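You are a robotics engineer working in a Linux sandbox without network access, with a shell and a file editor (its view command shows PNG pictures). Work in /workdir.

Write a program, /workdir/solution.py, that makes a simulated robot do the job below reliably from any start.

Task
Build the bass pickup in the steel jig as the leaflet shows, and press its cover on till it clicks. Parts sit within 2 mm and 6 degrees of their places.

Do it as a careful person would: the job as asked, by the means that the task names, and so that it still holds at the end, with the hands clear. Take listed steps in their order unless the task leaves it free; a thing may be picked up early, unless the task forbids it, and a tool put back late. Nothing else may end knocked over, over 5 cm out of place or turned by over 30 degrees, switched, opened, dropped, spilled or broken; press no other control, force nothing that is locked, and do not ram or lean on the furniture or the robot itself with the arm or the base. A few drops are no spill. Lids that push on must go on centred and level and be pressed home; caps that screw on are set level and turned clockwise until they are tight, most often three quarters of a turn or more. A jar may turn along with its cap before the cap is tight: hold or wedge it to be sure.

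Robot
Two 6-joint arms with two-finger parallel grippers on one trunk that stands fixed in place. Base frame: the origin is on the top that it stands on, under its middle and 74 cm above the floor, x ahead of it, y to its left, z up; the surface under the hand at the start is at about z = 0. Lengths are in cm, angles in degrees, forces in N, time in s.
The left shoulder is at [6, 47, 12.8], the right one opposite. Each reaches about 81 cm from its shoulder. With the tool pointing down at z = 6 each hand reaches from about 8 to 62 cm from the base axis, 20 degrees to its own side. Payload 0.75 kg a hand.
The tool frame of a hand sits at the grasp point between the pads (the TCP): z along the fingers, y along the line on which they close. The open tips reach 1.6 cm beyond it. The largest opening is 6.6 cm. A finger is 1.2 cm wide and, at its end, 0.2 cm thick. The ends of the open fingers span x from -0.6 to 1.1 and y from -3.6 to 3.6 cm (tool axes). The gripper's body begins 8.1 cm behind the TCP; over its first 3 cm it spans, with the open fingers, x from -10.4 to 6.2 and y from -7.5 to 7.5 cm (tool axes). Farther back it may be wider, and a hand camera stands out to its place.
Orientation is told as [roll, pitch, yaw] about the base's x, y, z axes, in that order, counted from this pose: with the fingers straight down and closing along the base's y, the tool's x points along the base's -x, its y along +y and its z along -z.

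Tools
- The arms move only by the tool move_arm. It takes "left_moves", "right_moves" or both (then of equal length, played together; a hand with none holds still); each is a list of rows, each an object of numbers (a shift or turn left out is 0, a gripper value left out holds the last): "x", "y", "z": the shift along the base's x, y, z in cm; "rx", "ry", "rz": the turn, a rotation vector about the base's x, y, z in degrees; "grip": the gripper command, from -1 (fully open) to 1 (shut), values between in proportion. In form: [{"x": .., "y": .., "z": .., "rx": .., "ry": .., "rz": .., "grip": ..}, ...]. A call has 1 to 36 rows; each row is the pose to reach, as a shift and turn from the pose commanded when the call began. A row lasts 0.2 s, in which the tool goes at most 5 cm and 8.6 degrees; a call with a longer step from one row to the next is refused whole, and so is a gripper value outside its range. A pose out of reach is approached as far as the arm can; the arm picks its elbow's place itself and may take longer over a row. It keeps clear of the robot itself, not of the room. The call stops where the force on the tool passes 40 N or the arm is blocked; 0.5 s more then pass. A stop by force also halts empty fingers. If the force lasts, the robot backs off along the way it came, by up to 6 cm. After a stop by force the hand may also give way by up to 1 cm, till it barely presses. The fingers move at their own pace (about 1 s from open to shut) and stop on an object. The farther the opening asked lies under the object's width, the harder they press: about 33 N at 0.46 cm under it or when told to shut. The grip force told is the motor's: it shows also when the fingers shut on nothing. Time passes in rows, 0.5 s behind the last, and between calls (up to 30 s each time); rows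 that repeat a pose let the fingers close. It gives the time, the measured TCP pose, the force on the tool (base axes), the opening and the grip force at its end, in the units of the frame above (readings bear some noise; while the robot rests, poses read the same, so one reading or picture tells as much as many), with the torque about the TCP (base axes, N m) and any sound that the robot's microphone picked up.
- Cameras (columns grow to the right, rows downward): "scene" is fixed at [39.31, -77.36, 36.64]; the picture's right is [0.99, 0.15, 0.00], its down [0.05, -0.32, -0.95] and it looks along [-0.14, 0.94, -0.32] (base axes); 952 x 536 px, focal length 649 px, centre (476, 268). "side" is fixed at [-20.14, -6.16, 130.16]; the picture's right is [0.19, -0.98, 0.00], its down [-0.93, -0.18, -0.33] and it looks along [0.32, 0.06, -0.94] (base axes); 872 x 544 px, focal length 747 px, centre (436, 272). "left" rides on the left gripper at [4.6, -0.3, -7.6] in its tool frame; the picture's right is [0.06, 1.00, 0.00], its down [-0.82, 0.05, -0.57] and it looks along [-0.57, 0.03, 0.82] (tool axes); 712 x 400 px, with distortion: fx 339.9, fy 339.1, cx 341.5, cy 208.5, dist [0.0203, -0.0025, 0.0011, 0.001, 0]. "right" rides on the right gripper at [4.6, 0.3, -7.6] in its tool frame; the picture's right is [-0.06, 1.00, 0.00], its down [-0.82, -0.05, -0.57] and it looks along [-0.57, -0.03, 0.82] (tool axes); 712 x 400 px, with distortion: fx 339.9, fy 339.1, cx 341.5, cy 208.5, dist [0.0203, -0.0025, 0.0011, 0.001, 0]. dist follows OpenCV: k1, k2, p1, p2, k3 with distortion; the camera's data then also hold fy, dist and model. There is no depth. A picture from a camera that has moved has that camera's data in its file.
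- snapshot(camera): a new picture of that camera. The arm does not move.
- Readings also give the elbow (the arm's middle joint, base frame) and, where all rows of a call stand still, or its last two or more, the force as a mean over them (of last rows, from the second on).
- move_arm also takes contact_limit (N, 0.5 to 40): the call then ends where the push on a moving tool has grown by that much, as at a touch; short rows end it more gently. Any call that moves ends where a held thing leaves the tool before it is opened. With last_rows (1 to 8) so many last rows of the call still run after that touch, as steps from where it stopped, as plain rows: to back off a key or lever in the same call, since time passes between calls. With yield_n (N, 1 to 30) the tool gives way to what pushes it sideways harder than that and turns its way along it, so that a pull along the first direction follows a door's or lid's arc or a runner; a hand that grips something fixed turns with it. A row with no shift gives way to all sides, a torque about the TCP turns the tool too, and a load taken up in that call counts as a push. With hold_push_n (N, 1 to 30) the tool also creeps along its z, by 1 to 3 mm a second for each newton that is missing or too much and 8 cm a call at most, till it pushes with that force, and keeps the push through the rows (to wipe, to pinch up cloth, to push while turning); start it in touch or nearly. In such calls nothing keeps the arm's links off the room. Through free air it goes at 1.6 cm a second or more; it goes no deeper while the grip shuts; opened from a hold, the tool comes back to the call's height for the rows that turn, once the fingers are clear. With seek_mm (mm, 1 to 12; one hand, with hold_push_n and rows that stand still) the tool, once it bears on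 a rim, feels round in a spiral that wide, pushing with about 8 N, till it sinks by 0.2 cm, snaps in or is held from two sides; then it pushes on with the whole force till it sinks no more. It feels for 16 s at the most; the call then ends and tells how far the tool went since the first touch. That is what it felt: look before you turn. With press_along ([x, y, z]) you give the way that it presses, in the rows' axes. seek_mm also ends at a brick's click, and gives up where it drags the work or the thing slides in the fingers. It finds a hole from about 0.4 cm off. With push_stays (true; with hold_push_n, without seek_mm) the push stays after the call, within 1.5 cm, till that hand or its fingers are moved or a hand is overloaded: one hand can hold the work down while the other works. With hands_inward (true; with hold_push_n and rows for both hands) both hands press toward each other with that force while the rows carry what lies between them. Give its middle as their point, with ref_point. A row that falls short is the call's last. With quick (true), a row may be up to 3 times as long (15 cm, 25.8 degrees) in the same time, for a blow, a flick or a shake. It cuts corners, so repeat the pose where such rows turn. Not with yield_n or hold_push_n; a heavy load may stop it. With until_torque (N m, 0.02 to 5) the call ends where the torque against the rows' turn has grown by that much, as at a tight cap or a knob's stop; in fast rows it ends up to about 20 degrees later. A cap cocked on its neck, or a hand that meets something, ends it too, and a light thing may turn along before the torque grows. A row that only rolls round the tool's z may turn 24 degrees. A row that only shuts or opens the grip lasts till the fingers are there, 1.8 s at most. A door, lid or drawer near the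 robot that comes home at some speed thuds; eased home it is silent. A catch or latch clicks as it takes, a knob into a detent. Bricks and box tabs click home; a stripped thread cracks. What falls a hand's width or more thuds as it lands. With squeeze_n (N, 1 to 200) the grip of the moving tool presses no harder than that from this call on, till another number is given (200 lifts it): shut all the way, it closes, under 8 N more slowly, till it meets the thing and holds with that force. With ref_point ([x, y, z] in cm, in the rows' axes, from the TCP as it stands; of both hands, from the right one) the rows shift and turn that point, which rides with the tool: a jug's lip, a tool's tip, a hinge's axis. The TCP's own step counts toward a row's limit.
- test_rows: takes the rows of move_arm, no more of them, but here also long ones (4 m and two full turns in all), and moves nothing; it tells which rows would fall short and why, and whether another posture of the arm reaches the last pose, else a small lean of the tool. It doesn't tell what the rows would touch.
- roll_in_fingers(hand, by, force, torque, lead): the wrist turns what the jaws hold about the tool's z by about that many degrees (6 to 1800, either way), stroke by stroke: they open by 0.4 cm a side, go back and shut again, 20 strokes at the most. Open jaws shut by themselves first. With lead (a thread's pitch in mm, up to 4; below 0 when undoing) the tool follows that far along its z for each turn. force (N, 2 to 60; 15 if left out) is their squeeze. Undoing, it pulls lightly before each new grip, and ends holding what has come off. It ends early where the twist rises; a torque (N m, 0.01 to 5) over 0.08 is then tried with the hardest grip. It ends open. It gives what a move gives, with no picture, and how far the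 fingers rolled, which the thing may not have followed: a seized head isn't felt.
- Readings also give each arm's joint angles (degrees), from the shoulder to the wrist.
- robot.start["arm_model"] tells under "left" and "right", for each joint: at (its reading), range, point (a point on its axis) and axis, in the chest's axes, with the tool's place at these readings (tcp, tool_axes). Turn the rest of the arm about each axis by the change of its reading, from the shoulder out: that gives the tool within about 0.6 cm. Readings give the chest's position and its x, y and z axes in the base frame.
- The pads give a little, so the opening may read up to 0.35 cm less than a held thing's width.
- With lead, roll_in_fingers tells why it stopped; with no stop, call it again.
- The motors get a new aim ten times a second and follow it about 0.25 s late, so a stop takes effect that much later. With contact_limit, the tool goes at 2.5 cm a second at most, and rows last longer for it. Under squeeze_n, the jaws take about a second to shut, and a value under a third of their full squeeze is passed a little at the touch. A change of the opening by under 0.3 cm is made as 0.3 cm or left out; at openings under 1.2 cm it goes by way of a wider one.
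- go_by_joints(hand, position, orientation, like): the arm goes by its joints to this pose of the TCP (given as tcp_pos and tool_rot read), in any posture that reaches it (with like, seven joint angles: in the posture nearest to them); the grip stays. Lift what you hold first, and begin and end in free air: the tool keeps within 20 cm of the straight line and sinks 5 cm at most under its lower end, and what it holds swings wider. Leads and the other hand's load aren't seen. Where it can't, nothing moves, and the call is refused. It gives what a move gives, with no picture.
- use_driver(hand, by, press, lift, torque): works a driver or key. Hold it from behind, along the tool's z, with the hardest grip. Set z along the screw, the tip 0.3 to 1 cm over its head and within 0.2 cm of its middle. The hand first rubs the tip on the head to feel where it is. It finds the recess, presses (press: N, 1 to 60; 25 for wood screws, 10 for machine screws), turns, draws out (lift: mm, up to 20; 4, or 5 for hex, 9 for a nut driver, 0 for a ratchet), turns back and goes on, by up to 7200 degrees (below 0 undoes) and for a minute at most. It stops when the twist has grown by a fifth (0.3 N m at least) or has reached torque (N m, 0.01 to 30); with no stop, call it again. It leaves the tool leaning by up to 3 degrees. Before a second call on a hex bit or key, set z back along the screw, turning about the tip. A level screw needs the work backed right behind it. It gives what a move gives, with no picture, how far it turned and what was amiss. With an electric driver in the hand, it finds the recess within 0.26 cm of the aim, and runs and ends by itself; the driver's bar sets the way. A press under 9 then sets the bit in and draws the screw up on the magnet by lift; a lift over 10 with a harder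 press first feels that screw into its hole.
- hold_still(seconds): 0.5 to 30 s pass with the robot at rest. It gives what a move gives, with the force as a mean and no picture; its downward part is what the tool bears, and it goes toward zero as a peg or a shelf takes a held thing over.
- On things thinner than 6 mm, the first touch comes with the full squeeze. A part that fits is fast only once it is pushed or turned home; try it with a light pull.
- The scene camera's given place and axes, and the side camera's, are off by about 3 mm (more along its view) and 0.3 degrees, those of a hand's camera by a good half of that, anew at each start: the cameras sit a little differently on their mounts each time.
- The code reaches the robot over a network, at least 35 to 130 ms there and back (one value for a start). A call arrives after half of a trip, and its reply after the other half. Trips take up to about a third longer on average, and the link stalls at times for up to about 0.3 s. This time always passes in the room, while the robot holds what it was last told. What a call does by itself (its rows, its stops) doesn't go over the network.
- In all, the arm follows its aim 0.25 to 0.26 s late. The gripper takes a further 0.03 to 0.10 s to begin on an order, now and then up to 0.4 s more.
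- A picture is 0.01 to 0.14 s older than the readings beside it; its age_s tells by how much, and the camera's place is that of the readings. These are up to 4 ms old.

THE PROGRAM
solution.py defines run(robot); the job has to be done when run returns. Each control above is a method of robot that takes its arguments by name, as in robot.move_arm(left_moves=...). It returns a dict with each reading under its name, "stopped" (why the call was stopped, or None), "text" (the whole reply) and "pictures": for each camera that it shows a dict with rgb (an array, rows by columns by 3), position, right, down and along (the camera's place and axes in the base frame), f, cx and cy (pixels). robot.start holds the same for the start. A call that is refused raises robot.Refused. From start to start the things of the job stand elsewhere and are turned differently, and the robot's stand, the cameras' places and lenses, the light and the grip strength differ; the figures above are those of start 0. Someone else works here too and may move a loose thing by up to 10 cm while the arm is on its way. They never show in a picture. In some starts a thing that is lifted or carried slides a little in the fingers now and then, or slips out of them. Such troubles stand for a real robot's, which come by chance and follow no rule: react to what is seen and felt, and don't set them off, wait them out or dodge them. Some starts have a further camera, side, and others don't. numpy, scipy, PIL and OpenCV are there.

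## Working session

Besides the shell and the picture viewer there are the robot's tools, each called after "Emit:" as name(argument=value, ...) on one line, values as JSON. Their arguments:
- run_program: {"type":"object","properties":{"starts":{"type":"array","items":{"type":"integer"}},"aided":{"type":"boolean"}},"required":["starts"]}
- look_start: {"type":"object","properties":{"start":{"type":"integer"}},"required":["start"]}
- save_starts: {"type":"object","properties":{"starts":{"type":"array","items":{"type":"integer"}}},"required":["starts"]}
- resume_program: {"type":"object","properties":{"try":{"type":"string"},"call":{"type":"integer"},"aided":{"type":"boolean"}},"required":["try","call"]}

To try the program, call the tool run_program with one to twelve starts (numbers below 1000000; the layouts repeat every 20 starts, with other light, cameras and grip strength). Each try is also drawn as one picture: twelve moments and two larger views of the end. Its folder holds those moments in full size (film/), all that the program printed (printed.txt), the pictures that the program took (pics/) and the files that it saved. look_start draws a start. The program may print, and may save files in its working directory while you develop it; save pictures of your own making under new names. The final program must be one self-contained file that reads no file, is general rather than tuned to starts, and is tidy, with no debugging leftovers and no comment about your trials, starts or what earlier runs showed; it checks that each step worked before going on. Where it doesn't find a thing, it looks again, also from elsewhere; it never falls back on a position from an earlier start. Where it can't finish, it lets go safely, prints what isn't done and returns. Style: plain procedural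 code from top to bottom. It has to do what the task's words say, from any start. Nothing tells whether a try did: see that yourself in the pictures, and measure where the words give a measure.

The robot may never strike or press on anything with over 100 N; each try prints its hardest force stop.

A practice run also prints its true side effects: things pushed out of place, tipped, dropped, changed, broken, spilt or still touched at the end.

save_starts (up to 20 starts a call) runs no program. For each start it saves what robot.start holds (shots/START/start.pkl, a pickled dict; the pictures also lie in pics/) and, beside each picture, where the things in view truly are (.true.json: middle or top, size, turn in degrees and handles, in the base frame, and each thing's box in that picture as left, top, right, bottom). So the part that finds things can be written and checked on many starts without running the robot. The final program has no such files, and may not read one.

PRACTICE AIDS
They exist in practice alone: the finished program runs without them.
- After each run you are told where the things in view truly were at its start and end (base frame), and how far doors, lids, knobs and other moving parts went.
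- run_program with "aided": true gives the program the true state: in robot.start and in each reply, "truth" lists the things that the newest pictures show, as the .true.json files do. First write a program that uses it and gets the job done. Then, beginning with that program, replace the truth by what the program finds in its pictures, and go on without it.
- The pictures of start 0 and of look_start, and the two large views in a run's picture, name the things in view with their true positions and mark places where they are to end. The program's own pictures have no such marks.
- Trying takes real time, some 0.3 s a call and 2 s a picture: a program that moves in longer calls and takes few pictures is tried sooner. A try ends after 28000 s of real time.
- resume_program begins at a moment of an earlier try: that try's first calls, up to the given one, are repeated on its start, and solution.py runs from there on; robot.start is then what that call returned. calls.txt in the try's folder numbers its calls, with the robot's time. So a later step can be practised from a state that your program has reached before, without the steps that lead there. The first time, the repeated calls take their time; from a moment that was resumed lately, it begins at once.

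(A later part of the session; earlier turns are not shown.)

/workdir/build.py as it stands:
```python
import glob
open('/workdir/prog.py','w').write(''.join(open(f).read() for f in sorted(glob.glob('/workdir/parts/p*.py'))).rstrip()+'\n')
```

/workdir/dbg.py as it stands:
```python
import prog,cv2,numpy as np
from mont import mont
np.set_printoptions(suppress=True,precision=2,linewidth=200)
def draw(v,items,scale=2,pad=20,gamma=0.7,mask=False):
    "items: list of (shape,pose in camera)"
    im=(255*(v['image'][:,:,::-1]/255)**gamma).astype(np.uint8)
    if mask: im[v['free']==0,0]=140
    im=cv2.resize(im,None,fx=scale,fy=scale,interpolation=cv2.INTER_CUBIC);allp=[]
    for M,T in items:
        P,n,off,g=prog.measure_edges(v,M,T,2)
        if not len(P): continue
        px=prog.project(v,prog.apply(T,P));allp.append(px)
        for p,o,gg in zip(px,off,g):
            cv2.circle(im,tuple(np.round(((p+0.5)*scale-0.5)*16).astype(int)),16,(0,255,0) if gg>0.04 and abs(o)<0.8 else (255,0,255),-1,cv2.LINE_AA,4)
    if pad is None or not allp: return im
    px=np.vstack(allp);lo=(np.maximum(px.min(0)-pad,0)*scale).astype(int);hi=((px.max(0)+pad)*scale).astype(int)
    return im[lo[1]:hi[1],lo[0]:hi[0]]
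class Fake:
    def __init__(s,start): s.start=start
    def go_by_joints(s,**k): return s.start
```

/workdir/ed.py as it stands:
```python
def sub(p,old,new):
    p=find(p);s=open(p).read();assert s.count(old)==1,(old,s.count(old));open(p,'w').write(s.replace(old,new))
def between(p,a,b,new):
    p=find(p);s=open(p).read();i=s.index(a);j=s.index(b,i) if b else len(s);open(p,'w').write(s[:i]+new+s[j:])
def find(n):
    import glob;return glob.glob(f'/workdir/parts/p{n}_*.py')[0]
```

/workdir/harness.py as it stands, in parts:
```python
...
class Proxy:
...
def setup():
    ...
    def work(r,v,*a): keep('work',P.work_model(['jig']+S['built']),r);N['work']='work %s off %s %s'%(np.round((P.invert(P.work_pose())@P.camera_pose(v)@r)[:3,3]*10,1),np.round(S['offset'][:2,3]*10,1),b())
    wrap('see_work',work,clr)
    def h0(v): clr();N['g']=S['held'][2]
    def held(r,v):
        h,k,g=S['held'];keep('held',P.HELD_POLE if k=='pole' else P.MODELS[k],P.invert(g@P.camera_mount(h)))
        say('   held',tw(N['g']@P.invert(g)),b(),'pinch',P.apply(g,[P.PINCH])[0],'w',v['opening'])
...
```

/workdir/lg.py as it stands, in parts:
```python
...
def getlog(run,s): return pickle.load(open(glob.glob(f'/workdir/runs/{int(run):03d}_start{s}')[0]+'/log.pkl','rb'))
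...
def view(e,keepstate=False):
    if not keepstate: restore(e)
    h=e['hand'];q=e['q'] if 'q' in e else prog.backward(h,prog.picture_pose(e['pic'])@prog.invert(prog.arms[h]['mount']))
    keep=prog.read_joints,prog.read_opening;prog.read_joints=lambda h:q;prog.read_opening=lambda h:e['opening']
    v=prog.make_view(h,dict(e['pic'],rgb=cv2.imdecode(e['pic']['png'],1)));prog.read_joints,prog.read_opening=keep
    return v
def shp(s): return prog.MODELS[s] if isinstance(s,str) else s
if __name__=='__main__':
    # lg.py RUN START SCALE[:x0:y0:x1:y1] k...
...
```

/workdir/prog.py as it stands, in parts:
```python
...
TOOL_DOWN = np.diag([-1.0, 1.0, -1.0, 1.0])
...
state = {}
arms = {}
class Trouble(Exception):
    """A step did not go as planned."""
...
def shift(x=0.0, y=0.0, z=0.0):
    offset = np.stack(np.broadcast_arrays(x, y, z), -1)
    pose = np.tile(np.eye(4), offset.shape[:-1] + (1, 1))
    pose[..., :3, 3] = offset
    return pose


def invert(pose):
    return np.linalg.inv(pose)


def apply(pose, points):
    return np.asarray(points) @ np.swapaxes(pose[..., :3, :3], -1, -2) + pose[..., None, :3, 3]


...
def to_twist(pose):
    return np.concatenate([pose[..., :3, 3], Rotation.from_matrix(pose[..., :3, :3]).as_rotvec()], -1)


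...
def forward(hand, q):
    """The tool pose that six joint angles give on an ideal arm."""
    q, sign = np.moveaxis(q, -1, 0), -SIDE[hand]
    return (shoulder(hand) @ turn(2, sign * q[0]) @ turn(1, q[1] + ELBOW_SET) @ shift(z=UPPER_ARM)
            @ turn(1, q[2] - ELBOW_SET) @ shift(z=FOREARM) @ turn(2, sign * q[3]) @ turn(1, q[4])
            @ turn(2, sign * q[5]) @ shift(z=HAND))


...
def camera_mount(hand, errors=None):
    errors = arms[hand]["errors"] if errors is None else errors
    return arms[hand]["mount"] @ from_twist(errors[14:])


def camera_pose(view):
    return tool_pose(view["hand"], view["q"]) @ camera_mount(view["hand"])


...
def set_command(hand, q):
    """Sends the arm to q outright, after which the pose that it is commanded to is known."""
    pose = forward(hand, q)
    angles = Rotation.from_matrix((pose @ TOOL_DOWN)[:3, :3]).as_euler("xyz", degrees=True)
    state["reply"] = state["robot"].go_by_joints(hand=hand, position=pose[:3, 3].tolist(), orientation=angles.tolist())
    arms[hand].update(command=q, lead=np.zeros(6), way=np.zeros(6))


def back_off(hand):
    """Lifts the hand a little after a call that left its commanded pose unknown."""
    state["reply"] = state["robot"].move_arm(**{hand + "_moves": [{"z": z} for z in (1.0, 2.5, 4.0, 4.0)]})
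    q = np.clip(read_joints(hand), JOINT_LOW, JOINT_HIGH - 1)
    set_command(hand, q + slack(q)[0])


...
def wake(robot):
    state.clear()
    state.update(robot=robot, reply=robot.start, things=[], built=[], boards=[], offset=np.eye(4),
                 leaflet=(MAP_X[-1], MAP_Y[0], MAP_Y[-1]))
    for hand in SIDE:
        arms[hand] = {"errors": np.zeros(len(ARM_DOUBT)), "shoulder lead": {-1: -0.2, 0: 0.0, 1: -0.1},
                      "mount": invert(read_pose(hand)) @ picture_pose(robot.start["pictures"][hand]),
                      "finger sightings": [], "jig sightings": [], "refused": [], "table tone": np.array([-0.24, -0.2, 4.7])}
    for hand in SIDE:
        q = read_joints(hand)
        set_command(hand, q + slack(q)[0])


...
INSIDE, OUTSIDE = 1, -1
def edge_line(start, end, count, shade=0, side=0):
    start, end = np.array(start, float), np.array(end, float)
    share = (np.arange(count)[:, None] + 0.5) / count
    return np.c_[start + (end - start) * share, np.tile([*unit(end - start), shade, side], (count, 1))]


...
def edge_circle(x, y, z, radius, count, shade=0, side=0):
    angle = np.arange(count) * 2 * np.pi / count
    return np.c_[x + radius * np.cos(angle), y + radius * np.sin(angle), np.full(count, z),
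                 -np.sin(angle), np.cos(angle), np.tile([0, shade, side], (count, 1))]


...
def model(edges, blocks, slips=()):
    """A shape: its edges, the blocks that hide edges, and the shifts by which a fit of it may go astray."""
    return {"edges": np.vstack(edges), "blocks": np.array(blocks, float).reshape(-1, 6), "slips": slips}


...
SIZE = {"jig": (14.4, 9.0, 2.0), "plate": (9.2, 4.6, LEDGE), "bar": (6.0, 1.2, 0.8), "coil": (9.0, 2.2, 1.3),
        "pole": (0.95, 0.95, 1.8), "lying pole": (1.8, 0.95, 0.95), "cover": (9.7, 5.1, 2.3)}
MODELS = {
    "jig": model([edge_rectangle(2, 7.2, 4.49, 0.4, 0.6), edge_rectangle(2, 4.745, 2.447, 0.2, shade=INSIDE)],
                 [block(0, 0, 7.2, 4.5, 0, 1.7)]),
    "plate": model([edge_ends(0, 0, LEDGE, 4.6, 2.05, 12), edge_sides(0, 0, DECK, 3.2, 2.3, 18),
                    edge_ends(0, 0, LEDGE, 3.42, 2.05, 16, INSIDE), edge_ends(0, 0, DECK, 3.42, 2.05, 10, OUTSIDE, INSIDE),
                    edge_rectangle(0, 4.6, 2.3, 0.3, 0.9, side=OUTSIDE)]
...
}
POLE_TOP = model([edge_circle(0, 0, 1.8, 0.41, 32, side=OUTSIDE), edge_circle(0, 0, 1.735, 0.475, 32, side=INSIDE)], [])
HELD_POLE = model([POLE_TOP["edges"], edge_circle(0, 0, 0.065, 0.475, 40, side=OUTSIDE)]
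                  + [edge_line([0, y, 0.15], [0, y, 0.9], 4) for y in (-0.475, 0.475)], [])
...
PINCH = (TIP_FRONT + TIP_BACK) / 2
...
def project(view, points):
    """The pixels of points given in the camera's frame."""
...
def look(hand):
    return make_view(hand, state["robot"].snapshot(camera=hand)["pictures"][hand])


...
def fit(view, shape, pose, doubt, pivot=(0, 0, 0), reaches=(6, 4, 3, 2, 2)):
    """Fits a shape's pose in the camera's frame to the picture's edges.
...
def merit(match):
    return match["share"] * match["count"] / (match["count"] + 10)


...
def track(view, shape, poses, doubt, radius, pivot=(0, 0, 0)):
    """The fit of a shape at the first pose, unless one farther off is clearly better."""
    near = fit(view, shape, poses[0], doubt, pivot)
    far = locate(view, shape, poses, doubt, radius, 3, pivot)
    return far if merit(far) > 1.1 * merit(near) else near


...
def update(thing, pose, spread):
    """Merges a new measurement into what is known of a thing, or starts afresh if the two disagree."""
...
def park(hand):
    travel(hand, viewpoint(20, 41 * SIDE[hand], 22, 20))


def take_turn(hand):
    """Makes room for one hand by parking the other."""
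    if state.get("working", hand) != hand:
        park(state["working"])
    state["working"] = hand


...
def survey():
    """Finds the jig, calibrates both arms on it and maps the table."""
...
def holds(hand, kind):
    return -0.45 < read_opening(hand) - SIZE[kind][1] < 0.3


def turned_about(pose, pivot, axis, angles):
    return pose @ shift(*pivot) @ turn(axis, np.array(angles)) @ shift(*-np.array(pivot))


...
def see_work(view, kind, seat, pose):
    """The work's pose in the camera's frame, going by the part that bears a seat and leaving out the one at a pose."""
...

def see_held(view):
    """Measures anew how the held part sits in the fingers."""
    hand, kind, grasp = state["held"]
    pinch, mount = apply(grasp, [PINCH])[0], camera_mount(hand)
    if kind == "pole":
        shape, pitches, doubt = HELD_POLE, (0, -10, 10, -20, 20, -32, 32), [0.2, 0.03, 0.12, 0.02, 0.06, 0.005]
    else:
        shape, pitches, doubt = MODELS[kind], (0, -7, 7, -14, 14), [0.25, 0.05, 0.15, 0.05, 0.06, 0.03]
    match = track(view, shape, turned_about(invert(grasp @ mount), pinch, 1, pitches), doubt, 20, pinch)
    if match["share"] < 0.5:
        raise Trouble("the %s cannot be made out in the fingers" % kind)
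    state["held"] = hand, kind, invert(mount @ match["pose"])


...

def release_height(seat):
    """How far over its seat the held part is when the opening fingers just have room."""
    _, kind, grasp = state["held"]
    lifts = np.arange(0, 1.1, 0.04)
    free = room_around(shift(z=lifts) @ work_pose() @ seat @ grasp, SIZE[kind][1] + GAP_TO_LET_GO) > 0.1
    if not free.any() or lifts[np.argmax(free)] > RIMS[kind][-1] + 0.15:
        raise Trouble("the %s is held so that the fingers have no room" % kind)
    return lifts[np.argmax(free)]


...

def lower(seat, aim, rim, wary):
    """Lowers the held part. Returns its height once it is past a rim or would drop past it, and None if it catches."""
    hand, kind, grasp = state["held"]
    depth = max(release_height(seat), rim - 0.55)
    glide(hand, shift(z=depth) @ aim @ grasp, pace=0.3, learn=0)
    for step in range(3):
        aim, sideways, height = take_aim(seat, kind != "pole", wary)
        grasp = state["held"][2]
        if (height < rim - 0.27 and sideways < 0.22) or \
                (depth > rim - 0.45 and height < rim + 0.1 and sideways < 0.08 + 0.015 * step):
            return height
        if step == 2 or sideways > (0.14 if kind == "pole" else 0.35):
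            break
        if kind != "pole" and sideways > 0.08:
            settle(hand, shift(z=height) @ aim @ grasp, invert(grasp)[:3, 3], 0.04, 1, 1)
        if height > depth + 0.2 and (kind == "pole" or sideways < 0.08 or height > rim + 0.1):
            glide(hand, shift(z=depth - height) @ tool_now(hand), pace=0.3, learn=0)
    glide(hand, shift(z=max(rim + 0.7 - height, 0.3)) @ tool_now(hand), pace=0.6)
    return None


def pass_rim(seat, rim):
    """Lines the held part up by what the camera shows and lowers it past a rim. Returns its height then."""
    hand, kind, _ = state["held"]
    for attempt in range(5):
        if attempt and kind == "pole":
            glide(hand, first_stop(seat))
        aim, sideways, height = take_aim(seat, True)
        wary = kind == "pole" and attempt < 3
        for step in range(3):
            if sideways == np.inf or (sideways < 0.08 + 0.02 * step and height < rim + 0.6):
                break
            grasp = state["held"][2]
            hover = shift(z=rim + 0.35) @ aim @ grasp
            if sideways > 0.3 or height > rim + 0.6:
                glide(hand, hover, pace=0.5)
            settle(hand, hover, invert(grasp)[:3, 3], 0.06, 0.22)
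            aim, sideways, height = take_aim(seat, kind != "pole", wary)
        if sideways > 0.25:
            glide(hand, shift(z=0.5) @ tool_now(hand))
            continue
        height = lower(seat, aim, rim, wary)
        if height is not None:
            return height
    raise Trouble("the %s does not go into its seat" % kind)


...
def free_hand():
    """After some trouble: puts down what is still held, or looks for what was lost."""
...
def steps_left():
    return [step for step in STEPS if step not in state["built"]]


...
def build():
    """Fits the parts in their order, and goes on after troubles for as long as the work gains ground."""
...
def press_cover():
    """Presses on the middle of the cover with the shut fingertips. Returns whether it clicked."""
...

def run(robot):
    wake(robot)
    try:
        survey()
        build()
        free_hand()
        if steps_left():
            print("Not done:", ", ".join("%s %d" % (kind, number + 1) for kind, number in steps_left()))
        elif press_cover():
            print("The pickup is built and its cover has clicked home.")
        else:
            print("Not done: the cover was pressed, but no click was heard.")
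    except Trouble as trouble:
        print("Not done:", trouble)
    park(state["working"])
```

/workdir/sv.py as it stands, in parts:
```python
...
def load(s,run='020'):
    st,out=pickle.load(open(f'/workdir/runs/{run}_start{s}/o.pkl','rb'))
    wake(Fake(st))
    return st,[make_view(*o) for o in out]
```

View /workdir/tmp/v.png

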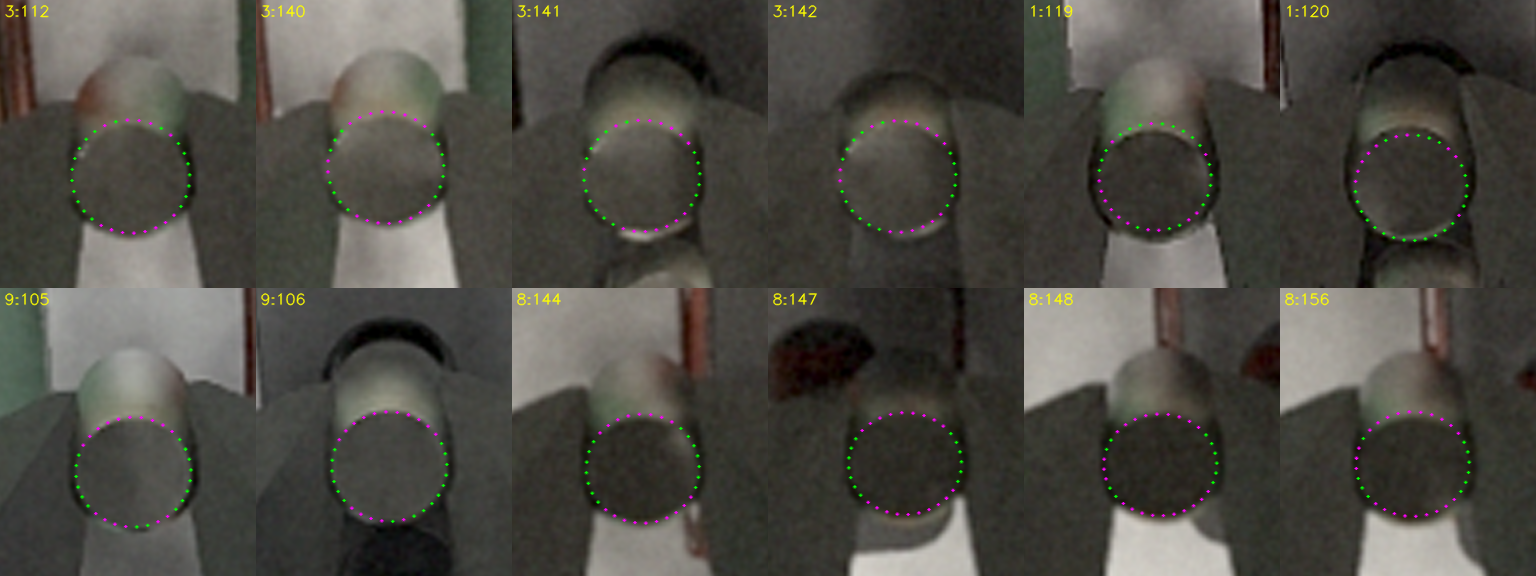

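```bash
cd /workdir; cat > t47.py <<'EOF'
from lg import *
from prog import *
D=[]
for run,s in ((26,1),(26,3),(26,7),(26,9),(27,6),(27,8),(32,6),(32,8),(32,13),(32,16)):
    L=getlog(run,s);g=None;n=0
    for k,e in enumerate(L):
        h=e['state'][0].get('held')
        if not h or h[1]!='pole' or e['hand']!=h[0] or not 0.6<e['opening']<1.1: g=None;continue
        v=view(e)
        if g is None: g=state['held'][2];n=0
        n+=1
        if n>5: continue
        v['image']=v['image'][:300,200:480].astype(np.uint8);v['free']=v['free'][:300,200:480].copy();v['centre']=v['centre']-[200,0]
        D.append(dict(name=f'{run}_{s}_{k}',view=v,grasp=g,mount=camera_mount(h[0]),measure=any(f[0]=='held' for f in e['fits']),n=n))
    del L
pickle.dump(D,open('tmp/held.pkl','wb'));print(len(D),sum(d['measure'] for d in D))
EOF
python3 t47.py
cat > t48.py <<'EOF'
from lg import *
from prog import *
import time
D=pickle.load(open('tmp/held.pkl','rb'))
TOP=model([edge_circle(0,0,1.8,0.41,32),edge_circle(0,0,1.735,0.475,24,side=INSIDE)],[])
FULL=model([TOP['edges'],edge_circle(0,0,0.065,0.475,40,side=OUTSIDE)]+[edge_line([0,y,0.15],[0,y,0.9],4) for y in (-0.475,0.475)],[])
def unmask(v,exp):
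    free=v['free'].copy();cv2.fillConvexPoly(free,cv2.convexHull(np.round(project(v,apply(exp,np.vstack([edge_circle(x,0,1.8,0.5,12)[:,:3] for x in (-0.4,0.4)])))).astype(np.int32)),1)
    return dict(v,free=free,image=v['image'].astype(np.float32),cache={})
def rivals(v,shape,exp,pinch,poses):
    still=fit(v,shape,exp,[0.04,0.02,0.02,0.005,0.005,0.005],pinch,(3,2,2))
    R=[fit(v,shape,p,[0.04,0.02,0.03,0.005,0.04,0.005],pinch,(3,2,2)) for p in poses]
    return still,R
if __name__=='__main__':
  rng=np.random.default_rng(0)
  for label,pert in (('none',0),('pivot15',15),('pivot25',25)):
    rows=[]
    for d in D:
        g=d['grasp'];true=invert(g@d['mount']);pinch=apply(g,[PINCH])[0]
        exp=turned_about(true,pinch,1,pert*rng.choice([-1,1]));v=unmask(d['view'],exp)
        still,R=rivals(v,TOP,exp,pinch,turned_about(exp,pinch,1,[-36,-24,-12,12,24,36]))
        mv=[r for r in R if np.linalg.norm(apply(r['pose'],[(0,0,1.8)])-apply(still['pose'],[(0,0,1.8)]))>0.07]
        rows.append((still['share'],max([r['share'] for r in mv]+[0]),np.linalg.norm(apply(still['pose'],[(0,0,1.8)])-apply(exp,[(0,0,1.8)])),d['name']))
    a=np.array([r[:3] for r in rows]);print(label,'still',np.percentile(a[:,0],[0,2,10,50,90,98,100]).round(2),'gain',np.percentile(a[:,1]-a[:,0],[0,2,10,50,90,98,100]).round(2),'shift',np.percentile(a[:,2],[2,10,50,90,98,100]).round(2))
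    if not pert: print([(r[3],round(r[0],2),round(r[1],2)) for r in rows if r[1]-r[0]>0.05])
EOF
python3 t48.py
```

```text
281 92
none still [0.34 0.38 0.51 0.8  0.89 0.94 0.98] gain [-0.48 -0.43 -0.37 -0.24  0.11  0.32  0.42] shift [0.   0.01 0.02 0.04 0.06 0.08]
[('26_1_125', np.float32(0.46), np.float32(0.68)), ('26_1_126', np.float32(0.51), np.float32(0.64)), ('26_1_127', np.float32(0.64), np.float32(0.71)), ('26_3_80', np.float32(0.42), np.float32(0.67)), ('26_7_125', np.float32(0.52), np.float32(0.66)), ('26_7_126', np.float32(0.42), np.float32(0.53)), ('26_7_127', np.float32(0.39), np.float32(0.55)), ('26_9_64', np.float32(0.35), np.float32(0.51)), ('26_9_132', np.float32(0.6), np.float32(0.65)), ('26_9_133', np.float32(0.44), np.float32(0.72)), ('26_9_134', np.float32(0.45), np.float32(0.72)), ('27_8_69', np.float32(0.43), np.float32(0.69)), ('27_8_70', np.float32(0.37), np.float32(0.79)), ('27_8_71', np.float32(0.42), np.float32(0.73)), ('27_8_72', np.float32(0.38), np.float32(0.69)), ('27_8_73', np.float32(0.48), np.float32(0.72)), ('27_8_113', np.float32(0.4), np.float32(0.51)), ('27_8_114', np.float32(0.51), np.float32(0.67)), ('27_8_115', np.float32(0.44), np.float32(0.64)), ('27_8_116', np.float32(0.46), np.float32(0.63)), ('27_8_117', np.float32(0.42), np.float32(0.56)), ('32_6_66', np.float32(0.53), np.float32(0.87)), ('32_6_68', np.float32(0.34), np.float32(0.48)), ('32_6_69', np.float32(0.34), np.float32(0.72)), ('32_8_103', np.float32(0.35), np.float32(0.7)), ('32_8_104', np.float32(0.38), np.float32(0.62)), ('32_13_63', np.float32(0.45), np.float32(0.78)), ('32_13_66', np.float32(0.44), np.float32(0.78)), ('32_16_121', np.float32(0.41), np.float32(0.69)), ('32_16_122', np.float32(0.35), np.float32(0.57)), ('32_16_123', np.float32(0.4), np.float32(0.64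)), ('32_16_124', np.float32(0.43), np.float32(0.59))]
pivot15 still [0.17 0.24 0.35 0.49 0.68 0.77 0.8 ] gain [-0.29 -0.25 -0.12  0.3   0.47  0.54  0.66] shift [0.   0.01 0.02 0.06 0.07 0.08]
pivot25 still [0.16 0.19 0.27 0.43 0.6  0.68 0.75] gain [-0.23  0.04  0.19  0.39  0.53  0.64  0.72] shift [0.   0.   0.02 0.04 0.06 0.07]
```

```bash
cd /workdir; cat > t49.py <<'EOF'
from t48 import *
def find_top(v,exp,pen):
    S=np.arange(-0.48,0.49,0.06)
    R=[fit(v,TOP,exp@shift(s),[0.04,0.02,0.01,0.002,0.002,0.002],(0,0,1.8),(2,2)) for s in S]
    dx=np.array([(invert(exp)@r['pose'])[0,3] for r in R]);sc=np.array([r['share'] for r in R])-pen*np.minimum(abs(dx)/0.2,1)
    return R[sc.argmax()],dx[sc.argmax()]
for pen in (0.05,0.12):
    first=[];later=[];moved=[];t=time.time()
    for d in D:
        if d['n']==1: exp=invert(d['grasp']@d['mount'])
        m,dx=find_top(unmask(d['view'],exp),exp,pen)
        (first if d['n']==1 else later).append((dx,m['share'],d['name']))
        if d['n']==1: exp=m['pose']
        for off in (-0.12,0.12,0.3):
            e=exp@shift(off);m,dx=find_top(unmask(d['view'],e),e,pen);moved.append((dx+off,m['share'],d['name']))
    print(pen,time.time()-t)
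    for n,a,lim in (('first',first,0.11),('later',later,0.04),('moved',moved,0.05)):
        x=np.array([r[:2] for r in a]);print(n,len(a),np.percentile(abs(x[:,0]),[50,90,98,100]).round(3),np.percentile(x[:,1],[0,2,10,50]).round(2),[(r[2],round(float(r[0]),2)) for r in a if abs(r[0])>lim][:14],sum(abs(r[0])>lim for r in a))
EOF
python3 t49.py
```

```text
0.05 26.449309825897217
first 74 [0.02 0.07 0.12 0.15] [0.57 0.67 0.77 0.87] [('26_9_131', 0.11), ('27_8_69', 0.13), ('27_8_113', 0.15)] 3
later 207 [0.   0.01 0.03 0.03] [0.57 0.59 0.68 0.83] [] 0
moved 843 [0.   0.01 0.03 0.04] [0.57 0.59 0.7  0.84] [] 0
0.12 26.419485330581665
first 74 [0.02 0.07 0.12 0.15] [0.57 0.67 0.77 0.87] [('26_9_131', 0.11), ('27_8_69', 0.13), ('27_8_113', 0.15)] 3
later 207 [0.   0.01 0.03 0.03] [0.57 0.59 0.68 0.83] [] 0
moved 843 [0.   0.01 0.03 0.04] [0.57 0.59 0.7  0.84] [] 0
```

```bash
cd /workdir; cat > e2.py <<'EOF'
from ed import *
sub(3,'''POLE_TOP = model([edge_circle(0, 0, 1.8, 0.41, 32, side=OUTSIDE), edge_circle(0, 0, 1.735, 0.475, 32, side=INSIDE)], [])''',
'''POLE_TOP = model([edge_circle(0, 0, 1.8, 0.41, 32), edge_circle(0, 0, 1.735, 0.475, 24, side=INSIDE)], [])''')
between(7,"def see_held","def release_height",'''def see_pole_top(view):
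    """The fit of the held pole's top, and how far that has moved between the fingers."""
    hand, _, grasp = state["held"]
    expected, view = invert(grasp @ camera_mount(hand)), dict(view, free=np.ones_like(view["free"]))
    match = max((fit(view, POLE_TOP, expected @ step, [0.04, 0.02, 0.01, 0.002, 0.002, 0.002], (0, 0, 1.8), (2, 2))
                 for step in shift(np.arange(-0.48, 0.49, 0.06))), key=merit)
    return match, (invert(expected) @ match["pose"])[0, 3]


def see_held(view, leeway):
    """Measures anew how the held part sits in the fingers. A pole whose top moved beyond the leeway has pivoted."""
    hand, kind, grasp = state["held"]
    pinch, mount = apply(grasp, [PINCH])[0], camera_mount(hand)
    expected = invert(grasp @ mount)
    if kind == "pole":
        match, moved = see_pole_top(view)
        if abs(moved) > leeway:
            pitch = np.degrees(np.arcsin(np.clip(moved / (1.8 - pinch[2]), -0.7, 0.7)))
            slid, pivoted = (fit(view, HELD_POLE, pose, [0.04, 0.02, 0.04, 0.005, lean, 0.005], pinch)
                             for pose, lean in ((match["pose"], 0.01), (turned_about(expected, pinch, 1, pitch), 0.08)))
            match = slid if merit(slid) > 1.15 * merit(pivoted) else pivoted
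    else:
        match = track(view, MODELS[kind], turned_about(expected, pinch, 1, (0, -7, 7, -14, 14)),
                      [0.25, 0.05, 0.15, 0.05, 0.06, 0.03], 20, pinch)
    if match["share"] < 0.45:
        raise Trouble("the %s cannot be made out in the fingers" % kind)
    state["held"] = hand, kind, invert(mount @ match["pose"])


def take_aim(seat, leeway=None):
    """Looks at the held part and its seat. Returns the seat's pose and the part's miss, sideways and upward.

    A pole is measured anew only if a leeway is given. Otherwise its miss is endless if it has moved in the fingers.
    """
    hand, kind, _ = state["held"]
    view = look(hand)
    if not holds(hand, kind):
        raise Trouble("the %s slipped out of the fingers" % kind)
    if kind != "pole" or leeway:
        see_held(view, leeway)
    part = invert(state["held"][2] @ camera_mount(hand))
    aim = see_work(view, kind, seat, part) @ seat
    miss = to_twist(invert(aim) @ part)
    sideways = np.hypot(*miss[:2]) + abs(miss[5]) * max(SIZE[kind][0] - 1, 0) / 2
    if kind == "pole" and not leeway and abs(see_pole_top(view)[1]) > 0.08:
        sideways = np.inf
    return camera_pose(view) @ aim, sideways, miss[2]


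''')
sub(7,"def lower(seat, aim, rim, wary):","def lower(seat, aim, rim):")
sub(7,'''        aim, sideways, height = take_aim(seat, kind != "pole", wary)
        grasp = state''','''        aim, sideways, height = take_aim(seat)
        grasp = state''')
sub(7,'''        aim, sideways, height = take_aim(seat, True)
        wary = kind == "pole" and attempt < 3
''','''        aim, sideways, height = take_aim(seat, 0.05 if attempt else 0.2)
''')
sub(7,'''take_aim(seat, kind != "pole", wary)''','''take_aim(seat)''')
sub(7,"lower(seat, aim, rim, wary)","lower(seat, aim, rim)")
EOF
python3 e2.py; python3 build.py
sed -i 's/def h0(v): clr/def h0(v,*a): clr/; s/def held(r,v):/def held(r,v,*a):/' harness.py
cat > t50.py <<'EOF'
from lg import *
from prog import *
D=pickle.load(open('tmp/held.pkl','rb'));rng=np.random.default_rng(0)
arms['right']={};prog.camera_mount=lambda h:M
for label,piv,sl in (('none',0,0),('piv8',8,0),('piv15',15,0),('piv30',30,0),('slide',0,0.25)):
    out=[]
    for d in D:
        if d['n']!=1: continue
        M=d['mount'];v=dict(d['view'],image=d['view']['image'].astype(np.float32),cache={})
        state['held']='right','pole',d['grasp'];see_held(v,0.2);g=state['held'][2];pinch=apply(g,[PINCH])[0];sg=rng.choice([-1,1])
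        exp=turned_about(invert(g@M),pinch,1,piv*sg)@shift(sl*sg);state['held']='right','pole',invert(M@exp)
        try: see_held(v,0.05 if piv else 0.2)
        except Trouble: out.append((9,99));continue
        t=to_twist(g@invert(state['held'][2]));out.append((np.hypot(*t[:2]),abs(np.degrees(t[4]))))
    print(label,np.percentile(out,[50,75,90,100],axis=0).T.round(2))
EOF
python3 t50.py
```

```text
none [[0.   0.   0.01 0.02]
 [0.   0.   0.   0.  ]]
piv8 [[0.01 0.21 0.24 0.25]
 [0.45 8.   8.   8.  ]]
piv15 [[ 0.01  0.04  0.13  0.44]
 [ 0.46  1.28  4.3  15.  ]]
piv30 [[ 0.02  0.16  0.63  9.  ]
 [ 0.69  5.37 27.06 99.  ]]
slide [[ 0.01  0.01  0.02  1.2 ]
 [ 0.11  0.18  0.3  45.68]]
```

```bash
cd /workdir; cat > e3.py <<'EOF'
from ed import *
between(7,"            pitch = np.degrees(np.arcsin(np.clip(moved","    else:\n        match = track",'''            pitches = np.degrees(np.arcsin(np.clip(moved / (1.8 - pinch[2]), -0.6, 0.6))) * np.array([0.7, 1, 1.35])
            slid = fit(view, HELD_POLE, match["pose"], [0.04, 0.02, 0.04, 0.005, 0.01, 0.005], pinch)
            pivoted = max((fit(view, HELD_POLE, pose, [0.03, 0.02, 0.04, 0.005, 0.08, 0.005], pinch)
                           for pose in turned_about(expected, pinch, 1, pitches)), key=merit)
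            match = slid if merit(slid) > 1.15 * merit(pivoted) else pivoted
''')
EOF
python3 e3.py; python3 build.py; python3 t50.py
```

```text
none [[0.   0.   0.01 0.02]
 [0.   0.   0.   0.  ]]
piv8 [[0.02 0.21 0.24 0.25]
 [0.58 8.   8.   8.  ]]
piv15 [[ 0.01  0.03  0.08  0.44]
 [ 0.46  0.99  2.71 15.  ]]
piv30 [[ 0.01  0.04  0.18  9.  ]
 [ 0.49  1.37  6.15 99.  ]]
slide [[ 0.01  0.01  0.02  1.04]
 [ 0.11  0.18  0.3  39.37]]
```

```bash
cd /workdir; head -22 runs/032_start13/log.txt | cut -c1-330; for r in 022_start0 022_start3; do grep -B4 -A1 "REPLY.*left the tool" runs/$r/log.txt | cut -c1-200; echo; done;  head -8 runs/032_start6/log.txt | cut -c1-330; grep -B6 -A6 "lying pole is not" runs/032_start8/log.txt | cut -c1-200
```

```text
 112 #59 v22 survey jig [15.11  7.91 89.8 ] leaflet [ 33.2 -10.8  33.2] [(array([17.99, 27.48]), 2, array([12.54,  8.68])), (array([ 17.  , -12.62]), 90, array([ 8.5 , 12.38]))] [6, 4] co[ 24.7 -12.4   2.2]0.95 pl[26.8 27.9  1.3]0.96 co[21.  27.7  1.6]0.93 co[29.  36.8  1.8]0.91 ba[ 8.2 27.2  1.9]0.86 ba[12.8 27.5  1.7]0.87 po[ 
 112 #59 v22 PART plate 0
 126 #61 v23   again 0.11 plate [26.84 27.82  1.3 ] sh 0.94/237 | est-true [ 0.2 -0.3 -0.1] tilt 1/0
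 131 #63 v24   again 0.04 plate [26.86 27.81  1.33] sh 0.95/238 | est-true [ 0.3 -0.3 -0.1] tilt 1/0
 137 #66 v24    settle mm [-0.2 -0.3  0.4] [-0.1  0.  -0. ]
 138 #67 v24  picked left w 4.52 pinch [-4.03  0.    0.61] axis [ 0.14  0.   -0.99] q [ 31.  -7. 141.  10.  44. -65.]
 138 #68 v24 REPLY move_arm stopped in row 6 (left hand): the held thing left the tool; the commanded pose is now the measured one None
 143 #70 v24 TROUBLE in send the left arm was stopped: stopped in row 6 (left hand): the held thing left the tool; the commanded pose is now the measured one
 156 #77 v26  looked about [26.29 30.22 10.15] co[ 24.7 -12.4   2.2]0.95 co[21.  27.6  1.6]0.93 co[29.1 36.8  1.7]0.91 ba[ 8.2 27.2  1.9]0.86 ba[12.8 27.5  1.7]0.87 po[  2.3 -16.8   0.9]0.89 po[ 10.2 -25.2   0.9]0.88 po[  0.7 -20.3   0.9]0.87 po[ 15.8 -21.9   0.9]0.89 po[ 16.7 -14.5   1.8]0.92 po[ 17.1 -17.9   1.8]0.93 po[ 24.2 
 156 #77 v26 PART plate 0
 165 #80 v27   again 0.03 plate [26.67 27.99  1.41] sh 0.89/247 | est-true [ 0.3 -0.1 -0. ] tilt 1/0
 169 #82 v28   again 0.06 plate [26.67 28.01  1.46] sh 0.87/238 | est-true [ 0.3 -0.1  0. ] tilt 1/0
 178 #87 v28    settle mm [ 0.9 -0.   0.4] [-0.1 -0.4 -0.1]
 179 #88 v28  picked left w 4.48 pinch [-4.    0.    0.61] axis [ 0.14  0.   -0.99] q [ 51.   8. 121.  -7.  59. 147.]
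 190 #92 v29    held mm [ 0.4 -0.1 -0.3] deg [-0.3  0.1 -0.3] sh 0.98/227 pinch [-4.04 -0.01  0.63] w 4.48
 190 #92 v29   aim side 0.15 h 1.62 work [-0.5 -0.4  0.2] off [0. 0.] sh 0.89/57 | est-true [ 0.1 -0.2  0.1] tilt 0/0 F [0.3, -0.9, 2.3]
 195 #95 v29    settle mm [ 0.4 -0.8  0.7] [-0.  -0.1 -0. ]
 195 #96 v30    held mm [-0.1 -0.  -0. ] deg [-0.1  0.1  0. ] sh 0.98/227 pinch [-4.03 -0.01  0.62] w 4.48
 195 #96 v30   aim side 0.05 h 0.52 work [ 0.3 -0.5  0.3] off [0. 0.] sh 0.93/59 | est-true [ 0.1 -0.2  0.1] tilt 0/1 F [-1.2, 3.8, -2.7]
 195 #96 v30    lift 0.00
 198 #98 v31    held mm [-0. -0. -0.] deg [-0.  0. -0.] sh 0.88/227 pinch [-4.03 -0.02  0.62] w 4.48
 198 #98 v31   aim side 0.08 h 0.04 work [-0.1 -0.6  0.3] off [0. 0.] sh 0.98/59 | est-true [ 0.1 -0.   0. ] tilt 0/0 F [-3.1, 2.4, -0.2]
1288 #787 v205    settle mm [-5.3  2.3 -0.7] [-0.4  0.2  0.8]
1288 #788 v206   aim side 0.58 h 1.56 work [ 0.1  0.7 -0.3] sh 0.57/225 | est-true [-0.4 -0.1  0.3] tilt 0/21 F [9.4, 3.4, 2.6]
1297 #794 v206    settle mm [-5.2  2.5 -1.1] [-0.4  0.3  0.4]
1297 #795 v207   aim side 0.55 h 1.63 work [ 0.2  0.8 -0.6] sh 0.52/223 | est-true [-0.5 -0.   0.4] tilt 1/22 F [14.6, 10.7, 5.4]
1297 #796 v207 REPLY move_arm stopped in row 4 (right hand): the held thing left the tool; the commanded pose is now the measured one []
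1302 #798 v207 TROUBLE in send the right arm was stopped: stopped in row 4 (right hand): the held thing left the tool; the commanded pose is now the measured one

 361 #214 v66   again 0.08 coil [18.49  2.63  3.83] sh 0.78/130 | est-true [-0.4  1.6 -0.1] tilt 7/6
 365 #216 v67   again 0.03 coil [18.49  2.61  3.86] sh 0.76/118 | est-true [-0.4  1.6 -0. ] tilt 7/6
 375 #222 v67    settle mm [-0.  -0.9  2. ] [-0.4 -0.1 -0.4]
 377 #223 v67  picked left w 2.14 pinch [-0.89  0.    0.71] axis [ 0.01  0.   -1.  ] q [ 72.  23.  92.   6.  60. 160.]
 377 #224 v67 REPLY move_arm stopped in row 7 (left hand): the held thing left the tool; the commanded pose is now the measured one []
 381 #226 v67 TROUBLE in send the left arm was stopped: stopped in row 7 (left hand): the held thing left the tool; the commanded pose is now the measured one
--
 399 #235 v70   again 0.09 coil [20.17 23.23  1.62] sh 0.97/126 | est-true [-0.  -0.3  0. ] tilt 1/0
 403 #237 v71   again 0.03 coil [20.16 23.2   1.63] sh 0.95/128 | est-true [-0.  -0.3  0. ] tilt 1/0
 408 #240 v71    settle mm [-0.2  0.   0.9] [-0.2  0.1 -0.2]
 410 #241 v71  picked left w 2.14 pinch [-1.   -0.    0.81] axis [ 0. -0. -1.] q [ 59.  -2. 132.   2.  50. 148.]
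 410 #242 v71 REPLY move_arm stopped in row 13 (left hand): the held thing left the tool; the commanded pose is now the measured one []
 416 #244 v71 TROUBLE in send the left arm was stopped: stopped in row 13 (left hand): the held thing left the tool; the commanded pose is now the measured one

 122 #64 v23 survey jig [15.24 -1.98 89.64] leaflet [ 33.  -24.   20.2] [(array([17.87, 16.62]), 0, array([12.5 ,  8.75])), (array([ 17.37, -21.65]), 1, array([12.57,  8.59]))] [6, 6] co[ 23.4 -21.5   2.2]0.95 pl[30.3 26.1  1.3]0.90 co[26.  15.6  1.6]0.90 co[14.7 26.4  1.6]0.88 ba[12.6 17.   1.5]0.85 ba[ 8.  16.7  1.9]0.85 po[  
 122 #64 v23 PART plate 0
 136 #66 v24   again inf plate [30.27 26.13  1.35] sh 0.17/248 | est-true [-4.4 -2.6  0.8] tilt 11/0
 142 #70 v26  looked about [30.27 26.13  1.35] co[ 23.4 -21.5   2.2]0.95 co[26.  15.6  1.6]0.90 co[14.6 26.4  1.5]0.88 ba[12.6 17.   1.5]0.85 ba[ 8.  16.7  1.9]0.85 po[  4.2 -34.3   0.9]0.92 po[ 10.5 -34.    0.9]0.91 ly[ 18.7 -31.2   0.5]0.93 po[ 21.8 -29.6   1.8]0.93 po[  1.3 -30.5   0.9]0.90 po[ 18.7 -14.3   1.9]0.91 po[ 23.8 
 142 #70 v26 TROUBLE in approach the plate is not where it was
 142 #70 v26 PART plate 0
 154 #74 v27   again 0.05 plate [35.19 28.58  0.45] sh 0.94/237 | est-true [ 0.5 -0.2 -0.1] tilt 1/0
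 158 #76 v28   again 0.02 plate [35.17 28.58  0.46] sh 0.91/238 | est-true [ 0.5 -0.2 -0.1] tilt 1/0
 789 #428 v130   lowered 0.9058719632347447
 789 #428 v130    lift 0.32
 799 #433 v131  hole [ 0.9  -1.18] True
 799 #433 v131 PART pole 7
 813 #438 v132   again inf lying pole [46.01 -8.36  0.57] sh 0.00/0 | est-true [ 0.5 -0.2  0.1] tilt 0/90
 825 #444 v134  looked about [46.01 -8.36  0.57] co[ 38.4 -12.5   2.2]0.94 ly[46.  -8.4  0.5]0.93
 825 #444 v134 TROUBLE in approach the lying pole is not where it was
 825 #444 v134 PART pole 7
 833 #447 v135   again 0.08 lying pole [46.04 -8.27  0.45] sh 0.00/0 | est-true [ 0.5 -0.1 -0. ] tilt 0/90
 836 #449 v136   again 0.05 lying pole [46.03 -8.22  0.46] sh 0.00/0 | est-true [ 0.5 -0.  -0. ] tilt 0/90
 842 #452 v136    settle mm [-0.5  0.9  0.6] [ 0.1 -0.1  0.1]
 844 #453 v136  picked right w 0.79 pinch [-0.06  0.    0.17] axis [ 0.  0. -1.] q [  44.   48.   56.    2.   78. -129.]
 844 #453 v136  place lying pole [ 49. -22.] -90
```

```bash
cd /workdir; cat > e4.py <<'EOF'
from ed import *
between(2,'''    """Sends the arm to q outright''','''def back_off''','''    """Commands the arm outright to q, close to where it stands, after which its commanded pose is known."""
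    robot, pose = state["robot"], forward(hand, q)
    angles = Rotation.from_matrix((pose @ TOOL_DOWN)[:3, :3]).as_euler("xyz", degrees=True)
    try:
        state["reply"] = robot.go_by_joints(hand=hand, position=pose[:3, 3].tolist(), orientation=angles.tolist())
    except robot.Refused as refusal:
        print(refusal)
    arms[hand].update(command=q, lead=np.zeros(6), way=np.zeros(6))


''')
sub(2,'''reply=robot.start, things=[]''','''reply=robot.start, working="left", things=[]''')
sub(5,'''state.get("working", hand) != hand''','''state["working"] != hand''')
between(7,"def run(robot)",None,'''def withdraw():
    """Leaves the hands empty and clear of the work."""
    for _ in range(4):
        try:
            free_hand()
            park(state["working"])
            return
        except Trouble as trouble:
            print(trouble)


def run(robot):
    wake(robot)
    try:
        survey()
        build()
        if not steps_left() and press_cover():
            state["clicked"] = True
    except Trouble as trouble:
        print(trouble)
    withdraw()
    if state.get("clicked"):
        print("The pickup is built and its cover has clicked home.")
    else:
        print("Not done:", *("%s %d," % (kind, number + 1) for kind, number in steps_left()), "pressing the cover home.")
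''')
EOF
python3 e4.py; python3 build.py; python3 -c "import prog"; sed -i "s/'max':9/'max':12/" harness.py
```

```text
(no output)
```

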